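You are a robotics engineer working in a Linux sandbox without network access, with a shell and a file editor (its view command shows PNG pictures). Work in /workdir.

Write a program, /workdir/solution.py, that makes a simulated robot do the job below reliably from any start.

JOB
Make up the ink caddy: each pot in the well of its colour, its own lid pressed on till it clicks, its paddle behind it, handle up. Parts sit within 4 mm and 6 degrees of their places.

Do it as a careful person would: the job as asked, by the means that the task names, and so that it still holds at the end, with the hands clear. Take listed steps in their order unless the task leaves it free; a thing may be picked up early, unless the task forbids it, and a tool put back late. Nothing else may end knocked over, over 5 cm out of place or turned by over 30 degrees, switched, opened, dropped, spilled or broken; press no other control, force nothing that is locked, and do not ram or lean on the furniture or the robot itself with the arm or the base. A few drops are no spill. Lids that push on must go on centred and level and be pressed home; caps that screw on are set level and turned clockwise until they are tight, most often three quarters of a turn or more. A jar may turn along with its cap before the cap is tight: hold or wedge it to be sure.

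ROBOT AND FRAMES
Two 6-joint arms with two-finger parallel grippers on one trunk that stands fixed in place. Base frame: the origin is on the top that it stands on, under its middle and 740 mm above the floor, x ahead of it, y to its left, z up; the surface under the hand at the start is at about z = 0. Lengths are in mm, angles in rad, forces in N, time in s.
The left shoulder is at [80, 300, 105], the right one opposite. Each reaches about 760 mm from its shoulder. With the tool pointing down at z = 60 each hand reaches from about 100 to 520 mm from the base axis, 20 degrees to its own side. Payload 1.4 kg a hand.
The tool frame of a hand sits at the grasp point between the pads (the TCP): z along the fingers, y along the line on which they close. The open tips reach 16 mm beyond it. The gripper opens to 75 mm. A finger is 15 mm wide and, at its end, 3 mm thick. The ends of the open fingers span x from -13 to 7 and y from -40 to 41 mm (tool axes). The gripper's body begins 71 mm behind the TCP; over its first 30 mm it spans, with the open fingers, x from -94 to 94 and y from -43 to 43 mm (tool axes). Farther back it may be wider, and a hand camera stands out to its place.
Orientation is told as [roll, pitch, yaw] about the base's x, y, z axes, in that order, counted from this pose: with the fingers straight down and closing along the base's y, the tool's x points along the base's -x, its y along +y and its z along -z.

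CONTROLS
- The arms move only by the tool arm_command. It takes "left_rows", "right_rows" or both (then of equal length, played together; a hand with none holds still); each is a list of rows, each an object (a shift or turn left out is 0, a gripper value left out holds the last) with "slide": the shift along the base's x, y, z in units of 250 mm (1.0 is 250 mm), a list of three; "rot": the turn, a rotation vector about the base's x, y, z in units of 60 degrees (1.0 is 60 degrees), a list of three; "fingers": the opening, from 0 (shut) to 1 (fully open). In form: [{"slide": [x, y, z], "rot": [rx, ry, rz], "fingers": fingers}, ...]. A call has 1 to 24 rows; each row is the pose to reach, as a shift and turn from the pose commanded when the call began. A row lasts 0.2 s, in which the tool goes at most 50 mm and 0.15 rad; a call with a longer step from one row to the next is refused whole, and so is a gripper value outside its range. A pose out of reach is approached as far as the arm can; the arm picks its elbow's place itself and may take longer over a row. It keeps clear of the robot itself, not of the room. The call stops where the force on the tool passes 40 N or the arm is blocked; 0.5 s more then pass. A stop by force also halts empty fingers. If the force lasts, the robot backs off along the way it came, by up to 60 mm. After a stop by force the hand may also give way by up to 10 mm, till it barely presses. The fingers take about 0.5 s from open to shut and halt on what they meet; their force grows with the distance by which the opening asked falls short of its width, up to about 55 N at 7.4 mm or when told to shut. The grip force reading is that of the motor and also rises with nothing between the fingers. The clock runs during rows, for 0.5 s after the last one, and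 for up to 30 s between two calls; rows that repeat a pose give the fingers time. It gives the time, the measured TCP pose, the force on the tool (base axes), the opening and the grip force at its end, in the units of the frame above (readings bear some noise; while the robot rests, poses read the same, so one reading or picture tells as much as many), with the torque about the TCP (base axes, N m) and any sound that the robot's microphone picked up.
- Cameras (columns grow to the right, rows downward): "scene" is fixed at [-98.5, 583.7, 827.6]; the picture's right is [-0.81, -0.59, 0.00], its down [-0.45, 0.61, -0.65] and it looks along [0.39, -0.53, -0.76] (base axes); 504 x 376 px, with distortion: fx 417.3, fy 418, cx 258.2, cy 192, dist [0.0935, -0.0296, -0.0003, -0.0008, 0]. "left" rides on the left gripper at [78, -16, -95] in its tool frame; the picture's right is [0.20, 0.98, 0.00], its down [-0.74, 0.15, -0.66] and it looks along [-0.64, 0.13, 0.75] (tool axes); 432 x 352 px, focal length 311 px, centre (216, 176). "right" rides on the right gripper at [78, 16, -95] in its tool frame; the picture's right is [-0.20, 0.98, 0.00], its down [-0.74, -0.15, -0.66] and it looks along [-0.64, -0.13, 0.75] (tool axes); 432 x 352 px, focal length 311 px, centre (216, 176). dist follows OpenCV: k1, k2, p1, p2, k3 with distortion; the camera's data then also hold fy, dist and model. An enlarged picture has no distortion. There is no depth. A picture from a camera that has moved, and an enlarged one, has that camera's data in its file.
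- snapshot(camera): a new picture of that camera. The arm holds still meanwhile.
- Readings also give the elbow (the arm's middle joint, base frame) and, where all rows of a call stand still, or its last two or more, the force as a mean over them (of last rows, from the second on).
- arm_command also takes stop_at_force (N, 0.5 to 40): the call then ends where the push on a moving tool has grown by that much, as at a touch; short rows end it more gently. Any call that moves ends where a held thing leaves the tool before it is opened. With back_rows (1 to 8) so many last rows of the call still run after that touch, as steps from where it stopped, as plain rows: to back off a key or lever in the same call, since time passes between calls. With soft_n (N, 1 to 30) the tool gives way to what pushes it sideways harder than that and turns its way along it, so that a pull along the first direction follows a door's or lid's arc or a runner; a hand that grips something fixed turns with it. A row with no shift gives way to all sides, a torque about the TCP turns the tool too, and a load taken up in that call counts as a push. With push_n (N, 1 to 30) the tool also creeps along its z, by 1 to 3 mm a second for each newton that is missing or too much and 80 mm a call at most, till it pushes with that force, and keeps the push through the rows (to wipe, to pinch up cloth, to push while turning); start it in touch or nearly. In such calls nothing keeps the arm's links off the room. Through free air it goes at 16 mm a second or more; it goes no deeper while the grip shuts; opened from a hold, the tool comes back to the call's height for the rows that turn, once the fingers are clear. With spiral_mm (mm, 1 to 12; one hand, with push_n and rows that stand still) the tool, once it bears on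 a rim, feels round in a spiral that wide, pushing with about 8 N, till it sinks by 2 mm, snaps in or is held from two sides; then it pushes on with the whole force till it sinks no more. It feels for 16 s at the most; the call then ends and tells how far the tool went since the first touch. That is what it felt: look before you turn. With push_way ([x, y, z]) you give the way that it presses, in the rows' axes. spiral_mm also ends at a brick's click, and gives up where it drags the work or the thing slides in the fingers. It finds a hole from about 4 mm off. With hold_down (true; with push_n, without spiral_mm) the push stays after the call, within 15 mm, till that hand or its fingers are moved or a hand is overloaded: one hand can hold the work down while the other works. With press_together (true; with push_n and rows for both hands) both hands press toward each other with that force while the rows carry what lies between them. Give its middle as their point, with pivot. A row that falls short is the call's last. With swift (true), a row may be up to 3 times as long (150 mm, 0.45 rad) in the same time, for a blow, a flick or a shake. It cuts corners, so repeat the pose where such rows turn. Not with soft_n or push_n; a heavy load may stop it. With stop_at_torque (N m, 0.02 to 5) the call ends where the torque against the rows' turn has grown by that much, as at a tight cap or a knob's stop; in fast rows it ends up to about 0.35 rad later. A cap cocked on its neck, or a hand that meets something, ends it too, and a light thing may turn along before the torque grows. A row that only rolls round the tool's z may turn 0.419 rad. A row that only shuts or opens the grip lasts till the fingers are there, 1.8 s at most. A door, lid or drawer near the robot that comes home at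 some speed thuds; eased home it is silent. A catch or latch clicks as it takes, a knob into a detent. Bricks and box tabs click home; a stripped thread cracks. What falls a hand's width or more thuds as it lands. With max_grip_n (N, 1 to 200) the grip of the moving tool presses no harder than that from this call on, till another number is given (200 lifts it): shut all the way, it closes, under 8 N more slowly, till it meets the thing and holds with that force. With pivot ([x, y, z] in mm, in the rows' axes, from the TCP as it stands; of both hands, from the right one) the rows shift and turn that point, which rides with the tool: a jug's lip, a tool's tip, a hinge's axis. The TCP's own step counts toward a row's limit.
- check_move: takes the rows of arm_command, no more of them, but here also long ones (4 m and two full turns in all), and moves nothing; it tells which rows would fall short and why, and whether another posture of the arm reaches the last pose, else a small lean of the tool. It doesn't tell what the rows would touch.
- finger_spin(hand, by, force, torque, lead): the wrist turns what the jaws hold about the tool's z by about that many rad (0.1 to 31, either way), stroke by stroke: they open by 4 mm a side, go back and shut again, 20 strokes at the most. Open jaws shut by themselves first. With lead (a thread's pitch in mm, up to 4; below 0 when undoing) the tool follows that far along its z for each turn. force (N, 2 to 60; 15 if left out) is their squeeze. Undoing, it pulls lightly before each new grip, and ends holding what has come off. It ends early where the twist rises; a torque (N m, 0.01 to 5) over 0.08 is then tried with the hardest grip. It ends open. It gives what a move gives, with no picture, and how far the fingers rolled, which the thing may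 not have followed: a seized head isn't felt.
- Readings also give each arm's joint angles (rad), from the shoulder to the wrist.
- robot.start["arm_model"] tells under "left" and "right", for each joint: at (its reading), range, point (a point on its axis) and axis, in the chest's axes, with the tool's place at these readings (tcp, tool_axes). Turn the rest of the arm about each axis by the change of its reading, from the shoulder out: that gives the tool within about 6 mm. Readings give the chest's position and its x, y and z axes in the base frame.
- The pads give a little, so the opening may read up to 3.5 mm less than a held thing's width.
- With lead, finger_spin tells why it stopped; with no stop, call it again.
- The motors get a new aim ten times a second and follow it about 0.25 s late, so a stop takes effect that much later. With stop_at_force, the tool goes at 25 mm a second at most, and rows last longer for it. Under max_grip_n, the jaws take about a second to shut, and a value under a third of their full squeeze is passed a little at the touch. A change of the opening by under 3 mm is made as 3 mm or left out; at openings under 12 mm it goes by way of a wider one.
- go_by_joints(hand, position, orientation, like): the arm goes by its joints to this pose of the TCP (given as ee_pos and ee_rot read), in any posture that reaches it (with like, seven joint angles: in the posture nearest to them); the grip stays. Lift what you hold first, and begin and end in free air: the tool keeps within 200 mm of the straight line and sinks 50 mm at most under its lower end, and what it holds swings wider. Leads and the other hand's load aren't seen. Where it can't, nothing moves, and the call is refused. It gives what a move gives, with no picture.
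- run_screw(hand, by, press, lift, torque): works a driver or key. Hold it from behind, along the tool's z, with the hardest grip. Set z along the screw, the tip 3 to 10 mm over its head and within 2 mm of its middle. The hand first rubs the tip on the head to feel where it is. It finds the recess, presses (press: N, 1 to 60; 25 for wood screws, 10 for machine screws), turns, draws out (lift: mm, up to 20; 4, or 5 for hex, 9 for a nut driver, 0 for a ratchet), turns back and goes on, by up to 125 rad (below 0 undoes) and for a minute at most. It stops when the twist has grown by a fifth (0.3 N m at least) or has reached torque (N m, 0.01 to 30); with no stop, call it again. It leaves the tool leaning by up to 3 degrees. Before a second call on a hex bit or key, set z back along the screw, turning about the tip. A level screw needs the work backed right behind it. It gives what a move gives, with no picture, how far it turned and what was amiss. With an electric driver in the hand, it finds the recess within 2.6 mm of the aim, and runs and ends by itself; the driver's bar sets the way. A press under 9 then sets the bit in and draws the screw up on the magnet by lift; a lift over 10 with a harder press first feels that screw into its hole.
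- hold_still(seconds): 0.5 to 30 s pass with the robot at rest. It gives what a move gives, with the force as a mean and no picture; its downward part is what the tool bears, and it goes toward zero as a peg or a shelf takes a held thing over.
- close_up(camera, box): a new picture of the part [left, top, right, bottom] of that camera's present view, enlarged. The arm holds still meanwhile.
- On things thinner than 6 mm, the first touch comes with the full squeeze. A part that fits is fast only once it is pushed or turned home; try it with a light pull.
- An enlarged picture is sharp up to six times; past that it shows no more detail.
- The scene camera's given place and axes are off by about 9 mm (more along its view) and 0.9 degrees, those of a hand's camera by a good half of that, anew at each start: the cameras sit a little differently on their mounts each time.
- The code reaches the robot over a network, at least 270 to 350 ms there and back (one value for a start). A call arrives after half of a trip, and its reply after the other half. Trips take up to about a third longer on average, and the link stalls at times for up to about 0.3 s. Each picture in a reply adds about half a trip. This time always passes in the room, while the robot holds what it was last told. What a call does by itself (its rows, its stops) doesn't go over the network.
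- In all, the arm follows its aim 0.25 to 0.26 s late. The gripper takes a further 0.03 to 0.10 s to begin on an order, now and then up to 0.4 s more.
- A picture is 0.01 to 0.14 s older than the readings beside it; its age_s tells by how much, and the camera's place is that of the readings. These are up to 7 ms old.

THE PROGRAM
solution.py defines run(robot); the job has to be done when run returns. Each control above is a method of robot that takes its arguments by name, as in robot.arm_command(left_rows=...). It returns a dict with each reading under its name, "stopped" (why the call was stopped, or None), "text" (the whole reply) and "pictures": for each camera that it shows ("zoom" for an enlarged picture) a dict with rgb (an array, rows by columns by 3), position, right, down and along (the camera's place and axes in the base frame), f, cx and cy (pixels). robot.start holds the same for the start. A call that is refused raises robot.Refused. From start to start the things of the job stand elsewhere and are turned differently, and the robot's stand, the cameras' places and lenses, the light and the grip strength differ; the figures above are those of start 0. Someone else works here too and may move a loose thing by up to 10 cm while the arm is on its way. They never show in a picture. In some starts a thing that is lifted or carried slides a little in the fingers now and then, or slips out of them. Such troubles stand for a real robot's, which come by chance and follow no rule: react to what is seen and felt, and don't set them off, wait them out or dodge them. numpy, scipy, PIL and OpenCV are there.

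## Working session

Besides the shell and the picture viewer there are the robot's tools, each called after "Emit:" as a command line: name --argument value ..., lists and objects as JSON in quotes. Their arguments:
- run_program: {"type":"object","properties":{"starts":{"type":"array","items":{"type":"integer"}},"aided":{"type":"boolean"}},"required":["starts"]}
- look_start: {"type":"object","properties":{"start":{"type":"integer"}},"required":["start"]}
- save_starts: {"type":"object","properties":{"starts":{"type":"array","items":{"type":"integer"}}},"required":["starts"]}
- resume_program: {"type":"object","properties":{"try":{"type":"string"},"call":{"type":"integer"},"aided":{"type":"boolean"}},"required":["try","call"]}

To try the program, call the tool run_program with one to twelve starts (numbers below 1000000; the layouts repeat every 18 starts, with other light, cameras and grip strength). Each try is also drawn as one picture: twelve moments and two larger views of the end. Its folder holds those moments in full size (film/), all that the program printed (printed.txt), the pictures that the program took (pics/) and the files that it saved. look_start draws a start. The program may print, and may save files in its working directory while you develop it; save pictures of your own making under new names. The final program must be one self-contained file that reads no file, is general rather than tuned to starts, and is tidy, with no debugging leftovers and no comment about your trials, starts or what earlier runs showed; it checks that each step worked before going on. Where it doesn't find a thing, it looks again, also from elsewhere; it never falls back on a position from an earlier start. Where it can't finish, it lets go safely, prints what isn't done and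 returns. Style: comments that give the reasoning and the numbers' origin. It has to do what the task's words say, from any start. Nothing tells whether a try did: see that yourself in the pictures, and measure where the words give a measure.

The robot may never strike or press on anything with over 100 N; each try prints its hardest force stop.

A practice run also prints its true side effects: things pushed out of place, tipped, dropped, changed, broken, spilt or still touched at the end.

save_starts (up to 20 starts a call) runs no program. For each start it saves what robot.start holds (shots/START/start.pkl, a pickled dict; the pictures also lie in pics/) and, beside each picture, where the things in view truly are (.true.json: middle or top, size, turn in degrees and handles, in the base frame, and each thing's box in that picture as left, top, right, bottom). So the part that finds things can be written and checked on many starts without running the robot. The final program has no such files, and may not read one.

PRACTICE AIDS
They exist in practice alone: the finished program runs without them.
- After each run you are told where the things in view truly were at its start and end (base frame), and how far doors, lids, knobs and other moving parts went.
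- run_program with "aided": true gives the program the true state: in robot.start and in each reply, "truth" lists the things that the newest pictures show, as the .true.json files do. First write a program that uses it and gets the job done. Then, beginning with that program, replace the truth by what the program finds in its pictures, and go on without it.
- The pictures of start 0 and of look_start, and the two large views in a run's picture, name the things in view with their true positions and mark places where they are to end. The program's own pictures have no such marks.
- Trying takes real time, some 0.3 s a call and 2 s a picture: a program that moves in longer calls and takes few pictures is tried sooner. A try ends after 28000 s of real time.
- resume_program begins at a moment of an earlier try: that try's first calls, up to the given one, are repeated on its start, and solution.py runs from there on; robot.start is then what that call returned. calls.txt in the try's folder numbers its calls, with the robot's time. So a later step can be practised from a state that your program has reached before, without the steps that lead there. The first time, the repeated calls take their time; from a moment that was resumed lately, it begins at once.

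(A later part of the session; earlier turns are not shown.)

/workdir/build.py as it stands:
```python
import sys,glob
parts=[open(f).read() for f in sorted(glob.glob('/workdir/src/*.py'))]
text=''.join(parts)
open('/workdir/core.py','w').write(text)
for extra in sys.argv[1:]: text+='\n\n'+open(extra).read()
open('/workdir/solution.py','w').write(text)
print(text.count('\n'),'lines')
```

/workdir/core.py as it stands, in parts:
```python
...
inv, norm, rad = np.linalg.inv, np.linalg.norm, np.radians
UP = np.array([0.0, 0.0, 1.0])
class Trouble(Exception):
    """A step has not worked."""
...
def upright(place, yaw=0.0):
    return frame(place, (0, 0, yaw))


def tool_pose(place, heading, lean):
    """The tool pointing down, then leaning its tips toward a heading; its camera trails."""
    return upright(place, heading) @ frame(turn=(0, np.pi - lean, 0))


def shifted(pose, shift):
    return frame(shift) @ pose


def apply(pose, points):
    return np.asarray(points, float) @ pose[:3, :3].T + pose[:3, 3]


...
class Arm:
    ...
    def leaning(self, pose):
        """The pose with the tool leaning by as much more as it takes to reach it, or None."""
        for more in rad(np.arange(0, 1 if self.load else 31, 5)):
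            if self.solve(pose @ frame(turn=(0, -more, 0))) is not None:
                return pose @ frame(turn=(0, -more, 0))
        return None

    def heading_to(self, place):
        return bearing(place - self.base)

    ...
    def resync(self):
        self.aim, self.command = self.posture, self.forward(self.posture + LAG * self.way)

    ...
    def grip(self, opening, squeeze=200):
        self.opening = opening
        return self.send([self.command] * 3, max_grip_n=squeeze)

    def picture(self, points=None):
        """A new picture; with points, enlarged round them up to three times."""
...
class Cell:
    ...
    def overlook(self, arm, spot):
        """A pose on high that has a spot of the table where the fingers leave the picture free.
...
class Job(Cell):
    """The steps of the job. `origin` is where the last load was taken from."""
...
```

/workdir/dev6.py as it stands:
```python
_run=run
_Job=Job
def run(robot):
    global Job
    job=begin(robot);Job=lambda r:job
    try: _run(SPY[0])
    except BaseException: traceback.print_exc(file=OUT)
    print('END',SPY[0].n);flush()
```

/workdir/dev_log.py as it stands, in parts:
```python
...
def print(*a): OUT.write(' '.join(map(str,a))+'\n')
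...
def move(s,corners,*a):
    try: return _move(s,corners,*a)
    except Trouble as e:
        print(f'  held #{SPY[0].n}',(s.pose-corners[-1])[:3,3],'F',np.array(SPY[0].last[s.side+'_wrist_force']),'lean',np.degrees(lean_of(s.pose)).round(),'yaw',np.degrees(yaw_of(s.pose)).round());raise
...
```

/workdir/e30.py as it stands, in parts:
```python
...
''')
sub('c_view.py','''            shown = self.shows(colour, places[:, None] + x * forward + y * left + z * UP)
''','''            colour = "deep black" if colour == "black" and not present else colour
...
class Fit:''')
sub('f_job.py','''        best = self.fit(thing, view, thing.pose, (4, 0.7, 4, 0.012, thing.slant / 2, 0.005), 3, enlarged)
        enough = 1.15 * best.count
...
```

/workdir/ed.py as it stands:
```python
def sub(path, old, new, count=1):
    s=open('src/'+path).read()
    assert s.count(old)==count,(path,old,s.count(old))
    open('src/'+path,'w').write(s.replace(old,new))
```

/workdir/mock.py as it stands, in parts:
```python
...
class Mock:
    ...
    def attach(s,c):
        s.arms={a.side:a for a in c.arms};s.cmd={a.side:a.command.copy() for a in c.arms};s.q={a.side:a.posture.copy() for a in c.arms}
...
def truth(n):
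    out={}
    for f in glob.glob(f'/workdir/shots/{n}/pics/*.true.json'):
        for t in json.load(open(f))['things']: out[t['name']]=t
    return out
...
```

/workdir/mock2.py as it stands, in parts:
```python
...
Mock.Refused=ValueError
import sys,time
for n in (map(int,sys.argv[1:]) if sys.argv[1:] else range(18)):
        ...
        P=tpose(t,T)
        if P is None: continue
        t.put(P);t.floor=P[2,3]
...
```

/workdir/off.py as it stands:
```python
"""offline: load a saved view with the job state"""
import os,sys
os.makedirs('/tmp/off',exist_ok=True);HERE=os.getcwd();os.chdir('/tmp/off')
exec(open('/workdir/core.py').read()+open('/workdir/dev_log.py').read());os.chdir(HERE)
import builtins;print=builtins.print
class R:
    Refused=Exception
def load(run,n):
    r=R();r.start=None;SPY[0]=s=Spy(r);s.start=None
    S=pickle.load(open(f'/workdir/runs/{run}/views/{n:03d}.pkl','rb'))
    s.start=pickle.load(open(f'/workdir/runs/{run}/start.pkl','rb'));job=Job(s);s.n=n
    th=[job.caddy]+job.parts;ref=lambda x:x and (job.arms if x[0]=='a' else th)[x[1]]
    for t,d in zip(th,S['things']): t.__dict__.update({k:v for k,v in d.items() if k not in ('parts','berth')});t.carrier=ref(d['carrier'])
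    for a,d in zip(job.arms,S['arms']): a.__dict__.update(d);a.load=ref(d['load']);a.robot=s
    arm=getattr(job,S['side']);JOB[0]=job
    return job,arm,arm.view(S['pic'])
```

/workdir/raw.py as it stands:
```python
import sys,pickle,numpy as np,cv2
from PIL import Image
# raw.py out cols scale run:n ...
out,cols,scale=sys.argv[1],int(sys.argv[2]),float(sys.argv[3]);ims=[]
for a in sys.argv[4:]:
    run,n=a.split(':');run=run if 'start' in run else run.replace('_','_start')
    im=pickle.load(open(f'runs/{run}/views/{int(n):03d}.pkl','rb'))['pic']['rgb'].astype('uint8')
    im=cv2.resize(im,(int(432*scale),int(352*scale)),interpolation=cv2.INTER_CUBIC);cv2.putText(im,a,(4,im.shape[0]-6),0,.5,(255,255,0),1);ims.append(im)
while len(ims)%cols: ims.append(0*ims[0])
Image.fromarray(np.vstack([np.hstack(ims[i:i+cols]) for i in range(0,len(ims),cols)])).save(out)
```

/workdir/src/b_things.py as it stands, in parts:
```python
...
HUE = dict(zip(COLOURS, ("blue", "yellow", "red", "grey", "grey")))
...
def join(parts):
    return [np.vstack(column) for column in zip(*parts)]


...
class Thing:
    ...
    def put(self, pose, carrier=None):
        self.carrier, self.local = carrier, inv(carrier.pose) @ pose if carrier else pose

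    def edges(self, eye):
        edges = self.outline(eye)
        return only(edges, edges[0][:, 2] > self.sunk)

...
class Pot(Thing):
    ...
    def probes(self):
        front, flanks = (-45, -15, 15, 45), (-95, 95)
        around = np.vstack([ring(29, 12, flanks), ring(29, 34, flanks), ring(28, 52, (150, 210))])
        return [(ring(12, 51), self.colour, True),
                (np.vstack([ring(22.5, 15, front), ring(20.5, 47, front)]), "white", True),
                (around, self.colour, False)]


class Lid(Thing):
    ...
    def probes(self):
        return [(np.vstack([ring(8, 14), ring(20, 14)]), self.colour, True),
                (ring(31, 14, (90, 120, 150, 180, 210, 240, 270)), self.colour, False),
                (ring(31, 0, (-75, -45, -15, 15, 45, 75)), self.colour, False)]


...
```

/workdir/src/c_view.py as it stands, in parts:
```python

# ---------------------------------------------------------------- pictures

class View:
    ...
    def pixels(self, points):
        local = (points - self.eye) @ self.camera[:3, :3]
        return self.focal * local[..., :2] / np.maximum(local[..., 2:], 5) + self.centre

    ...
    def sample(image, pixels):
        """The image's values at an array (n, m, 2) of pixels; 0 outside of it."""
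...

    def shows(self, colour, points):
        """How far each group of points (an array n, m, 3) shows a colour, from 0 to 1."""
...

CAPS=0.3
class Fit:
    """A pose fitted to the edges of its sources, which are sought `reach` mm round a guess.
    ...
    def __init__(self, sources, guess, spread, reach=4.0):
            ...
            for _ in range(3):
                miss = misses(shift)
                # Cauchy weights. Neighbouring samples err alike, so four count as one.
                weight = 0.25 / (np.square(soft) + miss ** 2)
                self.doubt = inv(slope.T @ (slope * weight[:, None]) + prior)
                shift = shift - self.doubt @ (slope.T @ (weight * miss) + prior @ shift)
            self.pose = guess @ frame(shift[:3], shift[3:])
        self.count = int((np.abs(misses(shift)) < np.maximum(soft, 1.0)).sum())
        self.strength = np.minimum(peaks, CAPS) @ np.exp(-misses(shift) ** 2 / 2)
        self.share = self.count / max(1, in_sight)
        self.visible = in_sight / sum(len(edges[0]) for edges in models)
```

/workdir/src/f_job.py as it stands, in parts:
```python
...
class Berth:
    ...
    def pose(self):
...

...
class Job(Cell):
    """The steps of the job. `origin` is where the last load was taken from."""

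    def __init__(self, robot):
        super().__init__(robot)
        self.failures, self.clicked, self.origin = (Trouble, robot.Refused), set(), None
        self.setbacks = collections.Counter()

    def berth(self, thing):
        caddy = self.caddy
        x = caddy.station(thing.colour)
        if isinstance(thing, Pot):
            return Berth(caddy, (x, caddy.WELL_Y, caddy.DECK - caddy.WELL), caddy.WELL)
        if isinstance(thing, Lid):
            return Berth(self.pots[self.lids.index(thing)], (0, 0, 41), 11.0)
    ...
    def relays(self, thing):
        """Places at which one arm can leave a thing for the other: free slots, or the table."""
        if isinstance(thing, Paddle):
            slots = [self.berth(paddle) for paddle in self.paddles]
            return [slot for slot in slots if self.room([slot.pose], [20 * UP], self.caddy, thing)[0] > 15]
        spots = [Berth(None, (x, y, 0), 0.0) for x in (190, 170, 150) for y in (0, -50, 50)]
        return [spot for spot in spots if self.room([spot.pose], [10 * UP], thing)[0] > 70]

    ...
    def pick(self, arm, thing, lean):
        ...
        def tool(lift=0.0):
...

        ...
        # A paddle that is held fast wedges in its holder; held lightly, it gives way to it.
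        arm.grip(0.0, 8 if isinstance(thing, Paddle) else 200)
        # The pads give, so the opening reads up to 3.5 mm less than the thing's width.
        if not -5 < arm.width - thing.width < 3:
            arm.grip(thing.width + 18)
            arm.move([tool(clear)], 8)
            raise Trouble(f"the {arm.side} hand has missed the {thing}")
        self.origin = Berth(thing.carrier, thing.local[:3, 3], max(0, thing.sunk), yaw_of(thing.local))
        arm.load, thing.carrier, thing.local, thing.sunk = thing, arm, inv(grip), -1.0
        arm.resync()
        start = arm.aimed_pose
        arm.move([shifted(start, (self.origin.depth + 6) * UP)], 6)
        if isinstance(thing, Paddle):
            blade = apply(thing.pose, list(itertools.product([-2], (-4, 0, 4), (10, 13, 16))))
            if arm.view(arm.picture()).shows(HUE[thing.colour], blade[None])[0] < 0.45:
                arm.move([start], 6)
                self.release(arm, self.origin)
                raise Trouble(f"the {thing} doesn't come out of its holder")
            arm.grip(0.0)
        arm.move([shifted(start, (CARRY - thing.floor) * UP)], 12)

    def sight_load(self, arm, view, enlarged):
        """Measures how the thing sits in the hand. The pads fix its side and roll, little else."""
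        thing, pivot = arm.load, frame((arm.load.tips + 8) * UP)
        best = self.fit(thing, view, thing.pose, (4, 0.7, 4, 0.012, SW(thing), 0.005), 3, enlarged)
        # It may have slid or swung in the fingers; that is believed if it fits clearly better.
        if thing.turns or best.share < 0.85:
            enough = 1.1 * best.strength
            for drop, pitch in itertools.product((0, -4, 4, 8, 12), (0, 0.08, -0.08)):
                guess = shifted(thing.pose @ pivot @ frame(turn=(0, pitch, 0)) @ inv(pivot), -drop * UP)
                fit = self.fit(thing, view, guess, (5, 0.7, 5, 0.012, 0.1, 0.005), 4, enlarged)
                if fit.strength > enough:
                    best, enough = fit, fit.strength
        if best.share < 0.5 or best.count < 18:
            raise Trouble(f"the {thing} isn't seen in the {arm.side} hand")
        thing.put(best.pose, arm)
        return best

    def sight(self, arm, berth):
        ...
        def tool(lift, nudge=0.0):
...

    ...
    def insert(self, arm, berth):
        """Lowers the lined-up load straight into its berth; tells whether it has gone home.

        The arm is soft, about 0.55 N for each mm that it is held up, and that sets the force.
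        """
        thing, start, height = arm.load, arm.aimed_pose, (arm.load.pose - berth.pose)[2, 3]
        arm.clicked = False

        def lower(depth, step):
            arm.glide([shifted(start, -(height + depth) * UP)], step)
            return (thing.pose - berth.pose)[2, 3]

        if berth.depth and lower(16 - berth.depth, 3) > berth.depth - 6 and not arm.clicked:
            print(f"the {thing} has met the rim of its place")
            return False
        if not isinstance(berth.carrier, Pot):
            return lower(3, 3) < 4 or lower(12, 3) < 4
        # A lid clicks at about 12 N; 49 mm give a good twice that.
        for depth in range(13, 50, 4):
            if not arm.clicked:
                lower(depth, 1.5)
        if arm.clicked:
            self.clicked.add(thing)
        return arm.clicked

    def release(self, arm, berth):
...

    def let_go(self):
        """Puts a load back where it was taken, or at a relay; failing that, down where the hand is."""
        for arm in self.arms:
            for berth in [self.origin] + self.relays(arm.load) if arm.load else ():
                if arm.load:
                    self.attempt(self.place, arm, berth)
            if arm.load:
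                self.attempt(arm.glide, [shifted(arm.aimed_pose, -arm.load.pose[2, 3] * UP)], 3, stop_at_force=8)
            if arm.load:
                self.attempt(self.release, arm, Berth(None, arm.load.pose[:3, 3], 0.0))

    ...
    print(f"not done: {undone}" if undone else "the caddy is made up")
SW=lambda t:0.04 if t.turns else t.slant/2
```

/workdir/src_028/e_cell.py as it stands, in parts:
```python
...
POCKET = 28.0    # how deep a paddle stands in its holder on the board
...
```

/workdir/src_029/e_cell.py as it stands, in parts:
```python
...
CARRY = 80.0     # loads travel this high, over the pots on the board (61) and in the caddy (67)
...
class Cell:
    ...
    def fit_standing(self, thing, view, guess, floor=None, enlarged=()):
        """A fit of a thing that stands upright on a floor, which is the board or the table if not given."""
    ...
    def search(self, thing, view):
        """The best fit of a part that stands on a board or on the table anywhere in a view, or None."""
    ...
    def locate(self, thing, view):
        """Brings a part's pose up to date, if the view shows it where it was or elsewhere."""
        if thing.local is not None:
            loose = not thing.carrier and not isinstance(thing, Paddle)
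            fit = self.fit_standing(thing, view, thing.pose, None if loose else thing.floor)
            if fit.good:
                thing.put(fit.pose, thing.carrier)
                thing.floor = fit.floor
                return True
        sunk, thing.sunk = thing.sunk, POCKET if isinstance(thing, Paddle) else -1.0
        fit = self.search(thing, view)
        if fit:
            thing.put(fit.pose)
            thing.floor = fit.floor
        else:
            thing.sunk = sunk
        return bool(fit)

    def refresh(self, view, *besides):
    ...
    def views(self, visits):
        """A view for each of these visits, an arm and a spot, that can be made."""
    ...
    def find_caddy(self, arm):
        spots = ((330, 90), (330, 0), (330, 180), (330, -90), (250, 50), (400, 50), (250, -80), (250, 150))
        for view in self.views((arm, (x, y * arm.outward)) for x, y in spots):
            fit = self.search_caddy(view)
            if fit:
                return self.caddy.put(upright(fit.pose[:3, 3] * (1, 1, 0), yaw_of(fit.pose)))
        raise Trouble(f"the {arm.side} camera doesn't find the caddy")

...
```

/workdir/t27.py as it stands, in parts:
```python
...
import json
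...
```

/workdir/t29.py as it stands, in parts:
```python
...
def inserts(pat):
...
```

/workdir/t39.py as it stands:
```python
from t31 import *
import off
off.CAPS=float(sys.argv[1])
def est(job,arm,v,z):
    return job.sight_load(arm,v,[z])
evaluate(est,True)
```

```bash
cd /workdir && (python3 t39.py 0.5 > /tmp/a.txt 2>&1 &  python3 t39.py 0.22 > /tmp/b.txt 2>&1; wait); for f in /tmp/a.txt /tmp/b.txt; do head -1 $f | tr '|' '\n' | grep -E 'red|bla|8.1blu' | tr '\n' '|'; tail -1 $f; done
```

```text
8.1blu -2.0 -1.6 -1.6 | 8.1blu -1.4 0.1 | 8.1red -5.1 -5.8 -8.0 | 8.1bla -8.4 -8.8 -8.8 | 8.11red -6.5 -6.1 -5.3 | 8.11red -0.4 -0.0 0.1 0.0 0.0 | 8.11bla -9.2 -9.5 -4.0 | 8.13red -3.1 -3.0 | 8.13bla -2.6 -2.8 -2.8 | 8.3red -3.5 -3.6 -3.7 | 8.3bla -1.6 -3.8 -3.2 | 8.4bla -2.2 -2.5 -2.5 | 8.4bla -0.7 -0.7 | 8.4red -3.0 -6.0 -6.3 | 8.7red -4.4 -4.4 | 9.10red -4.6 -3.1 | 9.10bla -2.3 -1.7 -1.4 | 9.11red -0.1 -0.1 -0.1 | 9.11bla -4.5 -4.0 -4.0 | 9.17red -3.0 -3.0 -3.0 | 9.17bla -2.9 -2.8 -2.8 -2.8 | 9.4bla -2.5 -2.6 | 9.4bla -0.2 -0.4 -0.5 | 9.4red -2.2 -3.1 -3.2 | 9.7red -6.0 -4.9 -4.9 -4.9 -4.9 | 9.7bla -4.3 -4.5 -4.4|69 mean -2.7 sd 2.06 >3: 9 step rms 0.68
8.1blu -2.0 -1.6 -1.6 | 8.1blu -3.8 -3.1 | 8.1red -10.9 -3.1 -14.4 | 8.1bla -10.0 -10.4 -10.5 | 8.11red -6.5 -6.1 -5.3 | 8.11red -0.4 -0.0 0.1 0.0 0.0 | 8.11bla -1.1 -4.0 -4.0 | 8.13red -3.1 -3.0 | 8.13bla -2.6 -2.8 -2.8 | 8.3red -3.5 -3.6 -3.7 | 8.3bla -1.6 -3.8 -3.2 | 8.4bla -2.2 -2.5 -2.5 | 8.4bla -0.7 -0.7 | 8.4red -3.0 -3.5 -3.6 | 8.7red -4.4 -4.4 | 9.10red -4.6 -3.1 | 9.10bla -2.3 -1.7 -1.4 | 9.11red -0.1 -0.1 -0.1 | 9.11bla -4.5 -4.0 -4.0 | 9.17red -3.0 -3.0 -3.0 | 9.17bla -2.9 -2.8 -2.8 -2.8 | 9.4bla -2.5 -2.6 | 9.4bla -0.2 -0.4 -0.5 | 9.4red -2.2 -3.1 -3.2 | 9.7red -6.0 -4.9 -4.9 -4.9 -4.9 | 9.7bla -4.4 -4.4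 -4.4|69 mean -2.81 sd 2.43 >3: 8 step rms 1.24
```

```bash
cd /workdir && python3 - <<'E'
from t29 import *
prev=None
for run,cur,ld,ok,m,aim in inserts('02[6789]_*'):
    if not ok or prev==(run,cur[3]): print(run,cur[1],cur[4],cur[5],ld,ok,m,aim)
    prev=(run,cur[3]) if not ok else None
A=np.array([m for run,cur,ld,ok,m,aim in inserts('02[89]_*') if ok]);print(A.mean(0),A.std(0),np.sort(A[:,2]))
E
grep -h -B1 -A1 "met the rim" runs/02[6789]_*/log.txt | grep insert | cut -c1-100 | head -40
```

```text
026_start13 yellow right 26 1075 False [-0.6 -0.3 26. ] [  0.6   0.5 -10.6]
026_start13 yellow right 26 1084 False [-0.1  0.  25.8] [  0.2   0.1 -11. ]
026_start13 yellow right 26 1109 True [ 3.7 -0.7  0.3] [-1.2  0.5 -2.8]
026_start13 yellow right 26 1142 False [-0.1 -0.6  4. ] [ 0.4  0.5 -7.9]
026_start13 yellow right 26 1167 False [-0.2 -0.6  4.2] [ 0.2  0.2 -5.2]
026_start13 yellow right 26 1194 False [-0.  -0.6  4.1] [ 0.9  1.  -8.1]
026_start13 yellow right 26 1214 False [-0.7  0.2  3.9] [-0.8  0.6 -9.2]
026_start13 yellow right 26 1231 False [ 2.9 -1.1 37.9] [  0.7   1.3 -13.6]
026_start13 yellow right 26 1246 False [-3.3 -0.6 39.3] [  1.2   1.4 -14.4]
026_start13 yellow right 26 1257 True [ 2.   0.3 -0.3] [-1.6 -0.1 -3. ]
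026_start13 yellow right 26 1289 False [0.7 0.1 3.6] [-0.4  0.1 -7.8]
026_start13 yellow right 26 1317 False [ 0.3 -1.   3.5] [-0.2  1.  -5.5]
026_start13 yellow right 26 1360 False [-0.  -0.8  3.5] [-1.2  1.2 -6.6]
026_start13 yellow right 26 1375 False [ 2.9 -0.8 37.8] [  0.8   0.8 -13.5]
026_start13 yellow right 26 1418 True [ 0.9 -0.1 -0.8] [-1.2  0.2 -1.9]
026_start13 yellow right 26 1455 False [-0.1  0.2  4. ] [ 0.1  0.3 -7.1]
026_start13 yellow right 26 1471 False [-0.1  0.1  4. ] [ 0.1  0.1 -5.9]
026_start13 yellow right 26 1488 False [ 0.8 -0.5  4.1] [ 0.5  0.2 -7.6]
026_start13 yellow right 26 1517 False [0.3 0.2 3.7] [-1.1  0.4 -6.1]
026_start13 yellow right 26 1534 False [ 0.5 -0.9  3.4] [ 2.   0.8 -8. ]
026_start13 yellow right 26 1550 False [-2.7 -0.3 38.9] [  1.3   1.1 -16.5]
026_start13 yellow right 26 1563 True [1.2 0.7 0.1] [-1.4 -0.4 -3.7]
026_start13 yellow right 26 1594 False [ 0.4 -0.2  4. ] [-0.1  0.6 -6.9]
026_start13 yellow right 26 1615 False [ 0.3 -0.3  3.5] [-0.2  0.1 -4.6]
026_start13 yellow right 26 1641 False [ 0.9 -1.4  4.2] [ 0.5  0.7 -5.4]
026_start13 yellow right 26 1656 False [ 0.  -0.2  4. ] [-1.   0.4 -6.1]
026_start13 yellow right 26 1677 False [ 3.  -0.7 37.5] [  0.6   1.1 -12. ]
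026_start13 yellow right 26 1693 False [-2.4  0.6 38.6] [  0.9   1.1 -18.3]
026_start13 yellow right 26 1705 True [1.  0.  0.3] [-0.9  0.1 -3.9]
026_start13 yellow right 26 1740 False [0.1 0.  4.4] [ 0.   0.2 -6.9]
026_start13 yellow right 26 1757 False [ 0.3 -0.   3.7] [-0.  -0.2 -8.1]
026_start13 yellow right 26 1783 False [ 1.  -0.6  3.9] [ 0.2  0.8 -7.7]
026_start13 yellow right 26 1817 False [-0.1 -0.7  3.9] [-0.5  0.9 -7.4]
026_start13 yellow right 26 1847 False [ 3.1 -0.3 37.7] [  1.2   0.8 -14.5]
026_start13 yellow right 26 1886 True [0.7 0.  1.2] [-1.   0.3 -4.4]
026_start13 black right 10 2045 False [-0.5 -0.3 21.7] [  2.3   0.2 -25.8]
026_start13 black right 10 2059 False [-0.3 -0.4 12.6] [  1.3   0.3 -15.7]
026_start3 blue left 22 726 False [-0.9  0.7 35.1] [  1.   -1.3 -11.4]
026_start3 blue left 22 752 False [-0.4  0.5 35.3] [  0.7  -1.1 -12.2]
026_start3 blue left 22 764 False [-0.2  0.5 35.6] [  1.9  -0.9 -10.3]
026_start3 blue left 22 774 True [-2.  -0.2  1.6] [-0.   0.1 -4.4]
026_start3 yellow right 22 888 False [-0.2 -0.5  4.2] [ 0.1  0.5 -6.2]
026_start3 yellow right 22 915 False [ 0.7 -0.1  4.1] [-0.6  0.7 -8.3]
026_start3 yellow right 22 937 False [ 0.7 -0.8  4.1] [ 0.6  1.1 -6.3]
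026_start3 yellow right 22 953 False [-0.7 -0.3  4.6] [-0.8  0.5 -8.4]
026_start3 yellow right 22 973 False [ 4.5 -0.4 39.7] [ -0.2   0.7 -15.4]
026_start3 yellow right 22 990 False [-0.8  0.9  4.5] [-1.8 -0.3 -6.5]
026_start3 yellow right 22 1004 True [ 1.2  1.1 -0.8] [-1.  -0.9 -2.3]
026_start3 yellow right 22 1048 False [-0.1 -0.1  3.9] [ 0.   0.7 -8.3]
026_start3 yellow right 22 1083 False [ 0.3 -0.6  4.2] [-0.3  0.7 -8.3]
026_start3 yellow right 22 1109 False [ 0.3 -0.3  4.3] [ 1.1  0.4 -7. ]
026_start3 yellow right 22 1126 False [-0.2  0.1  4.2] [-1.  -0.2 -7.6]
026_start3 yellow right 22 1150 False [ 2.2 -0.6 37.9] [  1.3   1.1 -13. ]
026_start3 yellow right 22 1167 False [-0.3  0.5  4.5] [-2.4 -0.4 -8.1]
026_start3 yellow right 22 1178 True [-0.9 -0.6 -0.3] [ 0.2  0.5 -2.8]
026_start3 yellow right 22 1224 False [-0.4 -0.4  4.3] [ 0.3  0.3 -8.6]
026_start3 yellow right 22 1256 False [ 0.2 -0.7  4.1] [-0.3  0.7 -7.6]
026_start3 yellow right 22 1274 False [ 0.4 -0.5  4.4] [ 0.6  0.3 -7.4]
026_start3 yellow right 22 1305 True [-0.9  0.4 -0. ] [-1.3 -0.6 -3.5]
029_start17 yellow left 26 627 False [-2.3  0.4 32.7] [  2.7  -1.2 -12.9]
029_start17 yellow left 26 655 True [-0.   0.5  0.5] [-0.5 -0.4 -2.2]
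029_start4 red right 10 611 False [ 1.4 -0.1 16.7] [  1.4  -0.3 -28.8]
029_start4 red right 10 624 False [11.  -2.2 15.2] [ -6.3   1.6 -27.1]
029_start4 red right 10 639 False [ 6.2 -0.7 11. ] [ -1.7   0.5 -24. ]
029_start4 red right 10 657 False [ 8.6 -1.1 13.2] [ -6.1   1.1 -23.9]
029_start4 red right 10 679 False [ 2.2 -0.5  4. ] [ -1.    0.4 -16.5]
029_start4 red right 10 699 False [ 4.9 -0.9 23.4] [-3.8  0.8 -8.5]
029_start4 red right 10 724 True [ 1.2  0.5 -3.1] [-0.7 -0.2 -0.1]
029_start4 red right 14 759 False [-0.1  0.4 27.2] [  2.5   3.1 -39.1]
029_start4 red right 14 777 False [-0.2 -0.9 30.3] [ 0.8  1.4 -9.9]
029_start4 red right 14 794 True [ 3.   0.5 -1.1] [-0.8  0.2 -3. ]
[ 1.1  0.  -0.7] [1.  0.7 1.3] [-5.6 -4.2 -3.1 -2.8 -2.7 -2.4 -2.2 -2.2 -2.1 -1.9 -1.8 -1.7 -1.6 -1.6 -1.3 -1.2 -1.2 -1.1 -1.1 -1.1 -1.1 -1.1 -1.1 -1.  -1.  -1.  -1.  -1.  -1.  -0.9 -0.9 -0.9 -0.9 -0.8 -0.8 -0.8 -0.7 -0.7 -0.7
 -0.7 -0.7 -0.6 -0.5 -0.4 -0.4 -0.3 -0.3 -0.2 -0.2 -0.2 -0.2 -0.2 -0.  -0.  -0.   0.2  0.3  0.4  0.5  0.5  0.5  0.5  0.6  0.6  0.7  0.8  1.1  1.2  1.8  2.1  2.1  3. ]
  insert #1076 False [-0.6 -0.3 26. ] aim [  0.6   0.5 -10.6] F [ 0.7  1.  10.2]
  insert #1085 False [-0.1  0.  25.8] aim [  0.2   0.1 -11. ] F [0.4 0.5 8.9]
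  insert #1232 False [ 2.9 -1.1 37.9] aim [  0.7   1.3 -13.6] F [2.2 4.3 5.8]
  insert #1247 False [-3.3 -0.6 39.3] aim [  1.2   1.4 -14.4] F [-1.8 -1.4  4.2]
  insert #1376 False [ 2.9 -0.8 37.8] aim [  0.8   0.8 -13.5] F [3.1 5.  4.6]
  insert #1551 False [-2.7 -0.3 38.9] aim [  1.3   1.1 -16.5] F [2.3 3.6 6.5]
  insert #1678 False [ 3.  -0.7 37.5] aim [  0.6   1.1 -12. ] F [1.  3.9 3.7]
  insert #1694 False [-2.4  0.6 38.6] aim [  0.9   1.1 -18.3] F [2.2 3.9 6.9]
  insert #1848 False [ 3.1 -0.3 37.7] aim [  1.2   0.8 -14.5] F [2.9 4.8 6.5]
  insert #727 False [-0.9  0.7 35.1] aim [  1.   -1.3 -11.4] F [ 2.3 -4.3  4.5]
  insert #753 False [-0.4  0.5 35.3] aim [  0.7  -1.1 -12.2] F [ 1.9 -3.8  4.9]
  insert #765 False [-0.2  0.5 35.6] aim [  1.9  -0.9 -10.3] F [ 1.7 -4.2  3.7]
  insert #974 False [ 4.5 -0.4 39.7] aim [ -0.2   0.7 -15.4] F [2.6 3.  4.8]
  insert #1151 False [ 2.2 -0.6 37.9] aim [  1.3   1.1 -13. ] F [1.9 3.  6.2]
  insert #438 False [ 0.1  0.6 11.8] aim [  0.1  -0.6 -17.4] F [ 2.   1.9 13.8]
  insert #628 False [-2.3  0.4 32.7] aim [  2.7  -1.2 -12.9] F [ 3.4 -3.2  5. ]
  insert #355 False [ 1.5 -0.2 11.2] aim [ -1.4  -0.1 -15.4] F [ 4.9 -3.9  8.8]
  insert #700 False [ 4.9 -0.9 23.4] aim [-3.8  0.8 -8.5] F [ 0.7 -0.8  6.3]
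  insert #778 False [-0.2 -0.9 30.3] aim [ 0.8  1.4 -9.9] F [3.2 3.4 6.4]
```

```bash
cd /workdir && cat > e31.py <<'E'
from ed import sub
sub('c_view.py','CAPS=0.3\n','')
sub('c_view.py','np.minimum(peaks, CAPS)','np.minimum(peaks, 0.35)')
sub('f_job.py',"SW=lambda t:0.04 if t.turns else t.slant/2\n","")
sub('f_job.py','SW(thing),','thing.slant * (1 if thing.turns else 0.5),')
sub('f_job.py','''        best = self.fit(thing, view, thing.pose, (4, 0.7, 4, 0.012, thing.slant * (1 if thing.turns else 0.5), 0.005), 3, enlarged)
''','''        swing = thing.slant if thing.turns else thing.slant / 2
        best = self.fit(thing, view, thing.pose, (4, 0.7, 4, 0.012, swing, 0.005), 3, enlarged)
''')
sub('f_job.py','''        thing.put(best.pose, arm)
        return best
''','''        ray = best.pose[:3, 3] - view.eye
        thing.put(shifted(best.pose, ray * (self.felt / norm(ray) - 1)) if self.felt else best.pose, arm)
        return best
''')
sub('f_job.py','''    """The steps of the job. `origin` is where the last load was taken from."""
''','''    """The steps of the job.

    `origin` is where the last load was taken from, and `felt` how far its foot is from the camera,
    once a touch has told that.
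    """
''')
sub('f_job.py','''        self.failures, self.clicked, self.origin = (Trouble, robot.Refused), set(), None
        self.setbacks = collections.Counter()
''','''        self.failures, self.clicked, self.setbacks = (Trouble, robot.Refused), set(), collections.Counter()
        self.origin = self.felt = None
''')
sub('f_job.py','''        if berth.depth and lower(16 - berth.depth, 3) > berth.depth - 6 and not arm.clicked:
            print(f"the {thing} has met the rim of its place")
            return False
''','''        if berth.depth and lower(10 - 0.6 * berth.depth, 3) > 0.6 * berth.depth and not arm.clicked:
            print(f"the {thing} has met the rim of its place")
            if thing.turns:
                # Its foot is where the camera's ray meets the rim, or the chamfer just under that.
                eye, rim = apply(arm.pose, arm.mount[:3, 3]), berth.pose[2, 3] + berth.depth - 0.5
                self.felt = norm(eye - thing.pose[:3, 3]) * (eye[2] - rim) / (eye[2] - thing.pose[2, 3])
            return False
''')
sub('f_job.py','''        arm.load, thing.carrier, thing.local, thing.sunk = thing, arm, inv(grip), -1.0
        arm.resync()
        start = arm.aimed_pose
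        arm.move([shifted(start, (self.origin.depth + 6) * UP)], 6)
        if isinstance(thing, Paddle):
            blade = apply(thing.pose, list(itertools.product([-2], (-4, 0, 4), (10, 13, 16))))
            if arm.view(arm.picture()).shows(HUE[thing.colour], blade[None])[0] < 0.45:
                arm.move([start], 6)
                self.release(arm, self.origin)
                raise Trouble(f"the {thing} doesn't come out of its holder")
            arm.grip(0.0)
        arm.move([shifted(start, (CARRY - thing.floor) * UP)], 12)
''','''        held = inv(shifted(grip, (arm.pose - tool())[2, 3] * UP))
        arm.load, thing.carrier, thing.local, thing.sunk, self.felt = thing, arm, held, -1.0, None
        self.lift(arm)

    def lift(self, arm):
        """Draws the load straight out of its berth and raises it to the height for carrying."""
        arm.resync()
        thing, start = arm.load, arm.aimed_pose
        arm.move([shifted(start, (self.origin.depth + 6) * UP)], 6)
        if isinstance(thing, Paddle):
            arm.grip(0.0)
            # If the holder has come up with it, none of the blade's lower part is seen.
            blade = apply(thing.pose, list(itertools.product([-2], (-4, 0, 4), (17, 20, 23))))
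            if arm.view(arm.picture()).shows(HUE[thing.colour], blade[None])[0] < 0.25:
                arm.move([start], 6)
                self.release(arm, self.origin)
                raise Trouble(f"the {thing} doesn't come out of its holder")
        arm.move([shifted(start, (CARRY - thing.floor) * UP)], 12)
''')
sub('f_job.py','''        for arm in self.arms:
            for berth in [self.origin] + self.relays(arm.load) if arm.load else ():
                if arm.load:
''','''        for arm in filter(lambda arm: arm.load, self.arms):
            # The holders on the board aren't measured, so a paddle can't find its way back into one.
            for berth in ([] if arm.load.turns else [self.origin]) + self.relays(arm.load):
                if arm.load:
''')
sub('f_job.py','''for x in (190, 170, 150) for y in (0, -50, 50)]''','''for x in (190, 170, 150, 380) for y in (0, -50, 50)]''')
sub('e_cell.py','''        if thing.local is not None:
            loose = not thing.carrier and not isinstance(thing, Paddle)
            fit = self.fit_standing(thing, view, thing.pose, None if loose else thing.floor)
            if fit.good:
                thing.put(fit.pose, thing.carrier)
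                thing.floor = fit.floor
                return True
        sunk, thing.sunk = thing.sunk, POCKET if isinstance(thing, Paddle) else -1.0
        fit = self.search(thing, view)
        if fit:
            thing.put(fit.pose)
            thing.floor = fit.floor
        else:
            thing.sunk = sunk
        return bool(fit)
''','''        count = 0
        if thing.local is not None:
            loose = not thing.carrier and not isinstance(thing, Paddle)
            fit = self.fit_standing(thing, view, thing.pose, None if loose else thing.floor)
            if fit.good:
                thing.put(fit.pose, thing.carrier)
                thing.floor, count = fit.floor, fit.count
                # A middling fit may have caught on the wrong edges, so a search gets its chance.
                if fit.share > 0.75 or thing.carrier:
                    return True
        sunk, thing.sunk = thing.sunk, POCKET if isinstance(thing, Paddle) else -1.0
        fit = self.search(thing, view)
        if fit and fit.count > count:
            thing.put(fit.pose)
            thing.floor, count = fit.floor, fit.count
        else:
            thing.sunk = sunk
        return count > 0
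''')
sub('e_cell.py','''        spots = ((330, 90), (330, 0), (330, 180), (330, -90), (250, 50), (400, 50), (250, -80), (250, 150))
        for view in self.views((arm, (x, y * arm.outward)) for x, y in spots):
''','''        """Looks all over the middle of the table for a view of at least three of its labels."""
        spots = itertools.product((90, 0, 180, -90), (330, 255, 180, 405))
        for view in self.views((arm, (x, y * arm.outward)) for y, x in spots):
''')
E
python3 e31.py && python3 build.py dev_log.py dev6.py && grep -n "calib\|camera" runs/029_start15/log.txt | head; ls runs/029_start15/views | tr '\n' ' '
```

```text
1648 lines
1:the left camera doesn't find the caddy
005.pkl 007.pkl 009.pkl 011.pkl 013.pkl 015.pkl 017.pkl 019.pkl 021.pkl 023.pkl 025.pkl 027.pkl 029.pkl 031.pkl 033.pkl 035.pkl 
```

```bash
cd /workdir && python3 raw.py pics/m.png 6 0.55 029_15:5 029_15:7 029_15:9 029_15:11 029_15:15 029_15:19 029_15:21 029_15:23 029_15:25 029_15:29 029_15:33 029_15:35
```

```text
(no output)
```

View /workdir/pics/m.png

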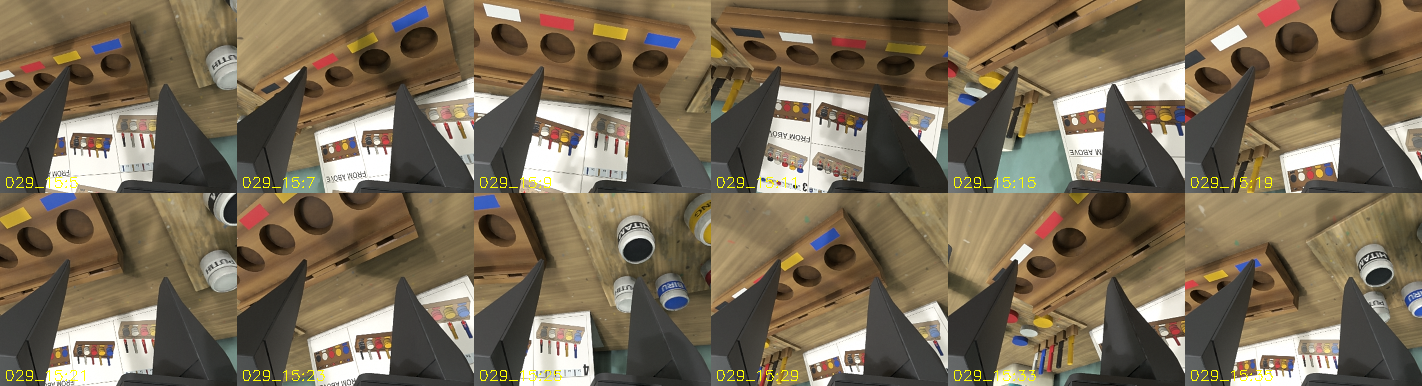

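```bash
cd /workdir && python3 build.py dev_log.py dev6.py && cat > t40.py <<'E'
from mock import *
Mock.Refused=ValueError
r=Mock(15);c=Job(r);r.attach(c);T=truth(15)
for a in c.arms: a.move([a.leaning(shifted(a.pose,30*UP))])
pic=r.start['pictures']['left']
def labels(a,pose,C):
    v=a.view(r.start['pictures'][a.side],pose)
    s=[v.sample(v.open,v.pixels(apply(C,p))[None]).mean() for p,_,_ in c.caddy.probes()]
    return sum(s) if s[2]>.5 else 0
spots=[(x,y) for y in (90,0,180,-90) for x in (330,255,180,405)]
for a in c.arms:
    poses=[c.overlook(a,(x,y*a.outward)) for x,y in spots];print(a.side,[p is not None for p in poses])
    for x in (235,270,310,350,390):
        out=''
        for y in (-140,-70,0,70,140):
            C=upright((x,y,0),-np.pi/2);n=[labels(a,p,C) if p is not None else 0 for p in poses]
            good=[i for i,k in enumerate(n) if k>2.8];cal=[]
            for back, aside, up, turn, lean in ((60, 80, 150, 0, 5), (40, 50, 140, 40, 5), (80, 0, 115, 40, 25),(20, 40, 110, 0, 0), (20, -20, 110, 0, 20),(30, 30, 115, -35, 10), (90, 0, 115, 15, 0)):
                place = C[:3,3] + (-back, aside * a.outward, up)
                pose = a.leaning(tool_pose(place, a.heading_to(place) + a.outward * rad(turn), rad(lean)))
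                if pose is None: cal.append('-');continue
                v=a.view(r.start['pictures'][a.side],pose);e=c.caddy.edges(apply(inv(C),v.eye))[0]
                cal.append(str(int(v.sample(v.open,v.pixels(apply(C,e))[None]).mean()*10)))
            out+=f' {good[0] if good else -1:2d}/{len(good):2d} {"".join(cal)} |'
        print(x,out)
E
python3 t40.py
```

```text
1648 lines
left [True, True, True, True, True, True, True, True, True, True, False, True, True, True, True, True]
235   5/ 3 8775456 |  1/ 4 8775456 |  1/ 5 7775466 |  1/ 4 7776466 |  1/ 3 7676566 |
270   6/ 2 8775456 |  2/ 3 7775466 |  2/ 3 7776466 |  1/ 4 7776566 |  2/ 2 7686556 |
310   2/ 6 7775456 |  2/ 7 7776466 |  0/ 7 7776566 |  0/ 6 7675566 |  0/ 5 7586556 |
350   2/ 5 7676466 |  2/ 5 7776566 |  0/ 5 7676566 |  0/ 5 7686556 |  0/ 6 7576556 |
390   2/ 7 7576466 |  1/ 8 8676566 |  1/ 8 7686566 |  0/ 7 7686556 |  0/ 6 7576556 |
right [True, True, True, True, True, True, True, True, True, True, False, True, True, True, True, True]
235   1/ 3 7676566 |  1/ 4 7776566 |  1/ 5 7775466 |  1/ 5 8775456 |  5/ 4 8775456 |
270   2/ 2 7686556 |  1/ 4 7776566 |  2/ 3 7776466 |  1/ 4 7775466 |  6/ 2 8775456 |
310   0/ 5 7686556 |  0/ 6 7676566 |  0/ 7 7776566 |  2/ 7 7776466 |  2/ 6 7776456 |
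350   0/ 6 7576556 |  0/ 5 7686566 |  0/ 5 7776566 |  2/ 5 7776566 |  2/ 5 7676466 |
390   0/ 6 7576556 |  0/ 7 7686556 |  1/ 8 8686566 |  1/ 8 8676566 |  2/ 7 7576466 |
```

```bash
cd /workdir && sed -e 's|        if P is None: continue|        if P is None: continue\n        if t is c.caddy: P=shifted(P,(float(os.environ["DX"]),float(os.environ["DY"]),0))|' -e 's|import sys,time|import sys,time,os|' mock2.py > mock3.py && (DX=-100 DY=0 python3 mock3.py 15 3 7 > /tmp/m1.txt 2>&1; DX=-70 DY=60 python3 mock3.py 15 3 7 >> /tmp/m1.txt 2>&1; DX=-70 DY=-60 python3 mock3.py 0 3 7 >> /tmp/m1.txt 2>&1) & sleep 1
```

```text
(no output)
```

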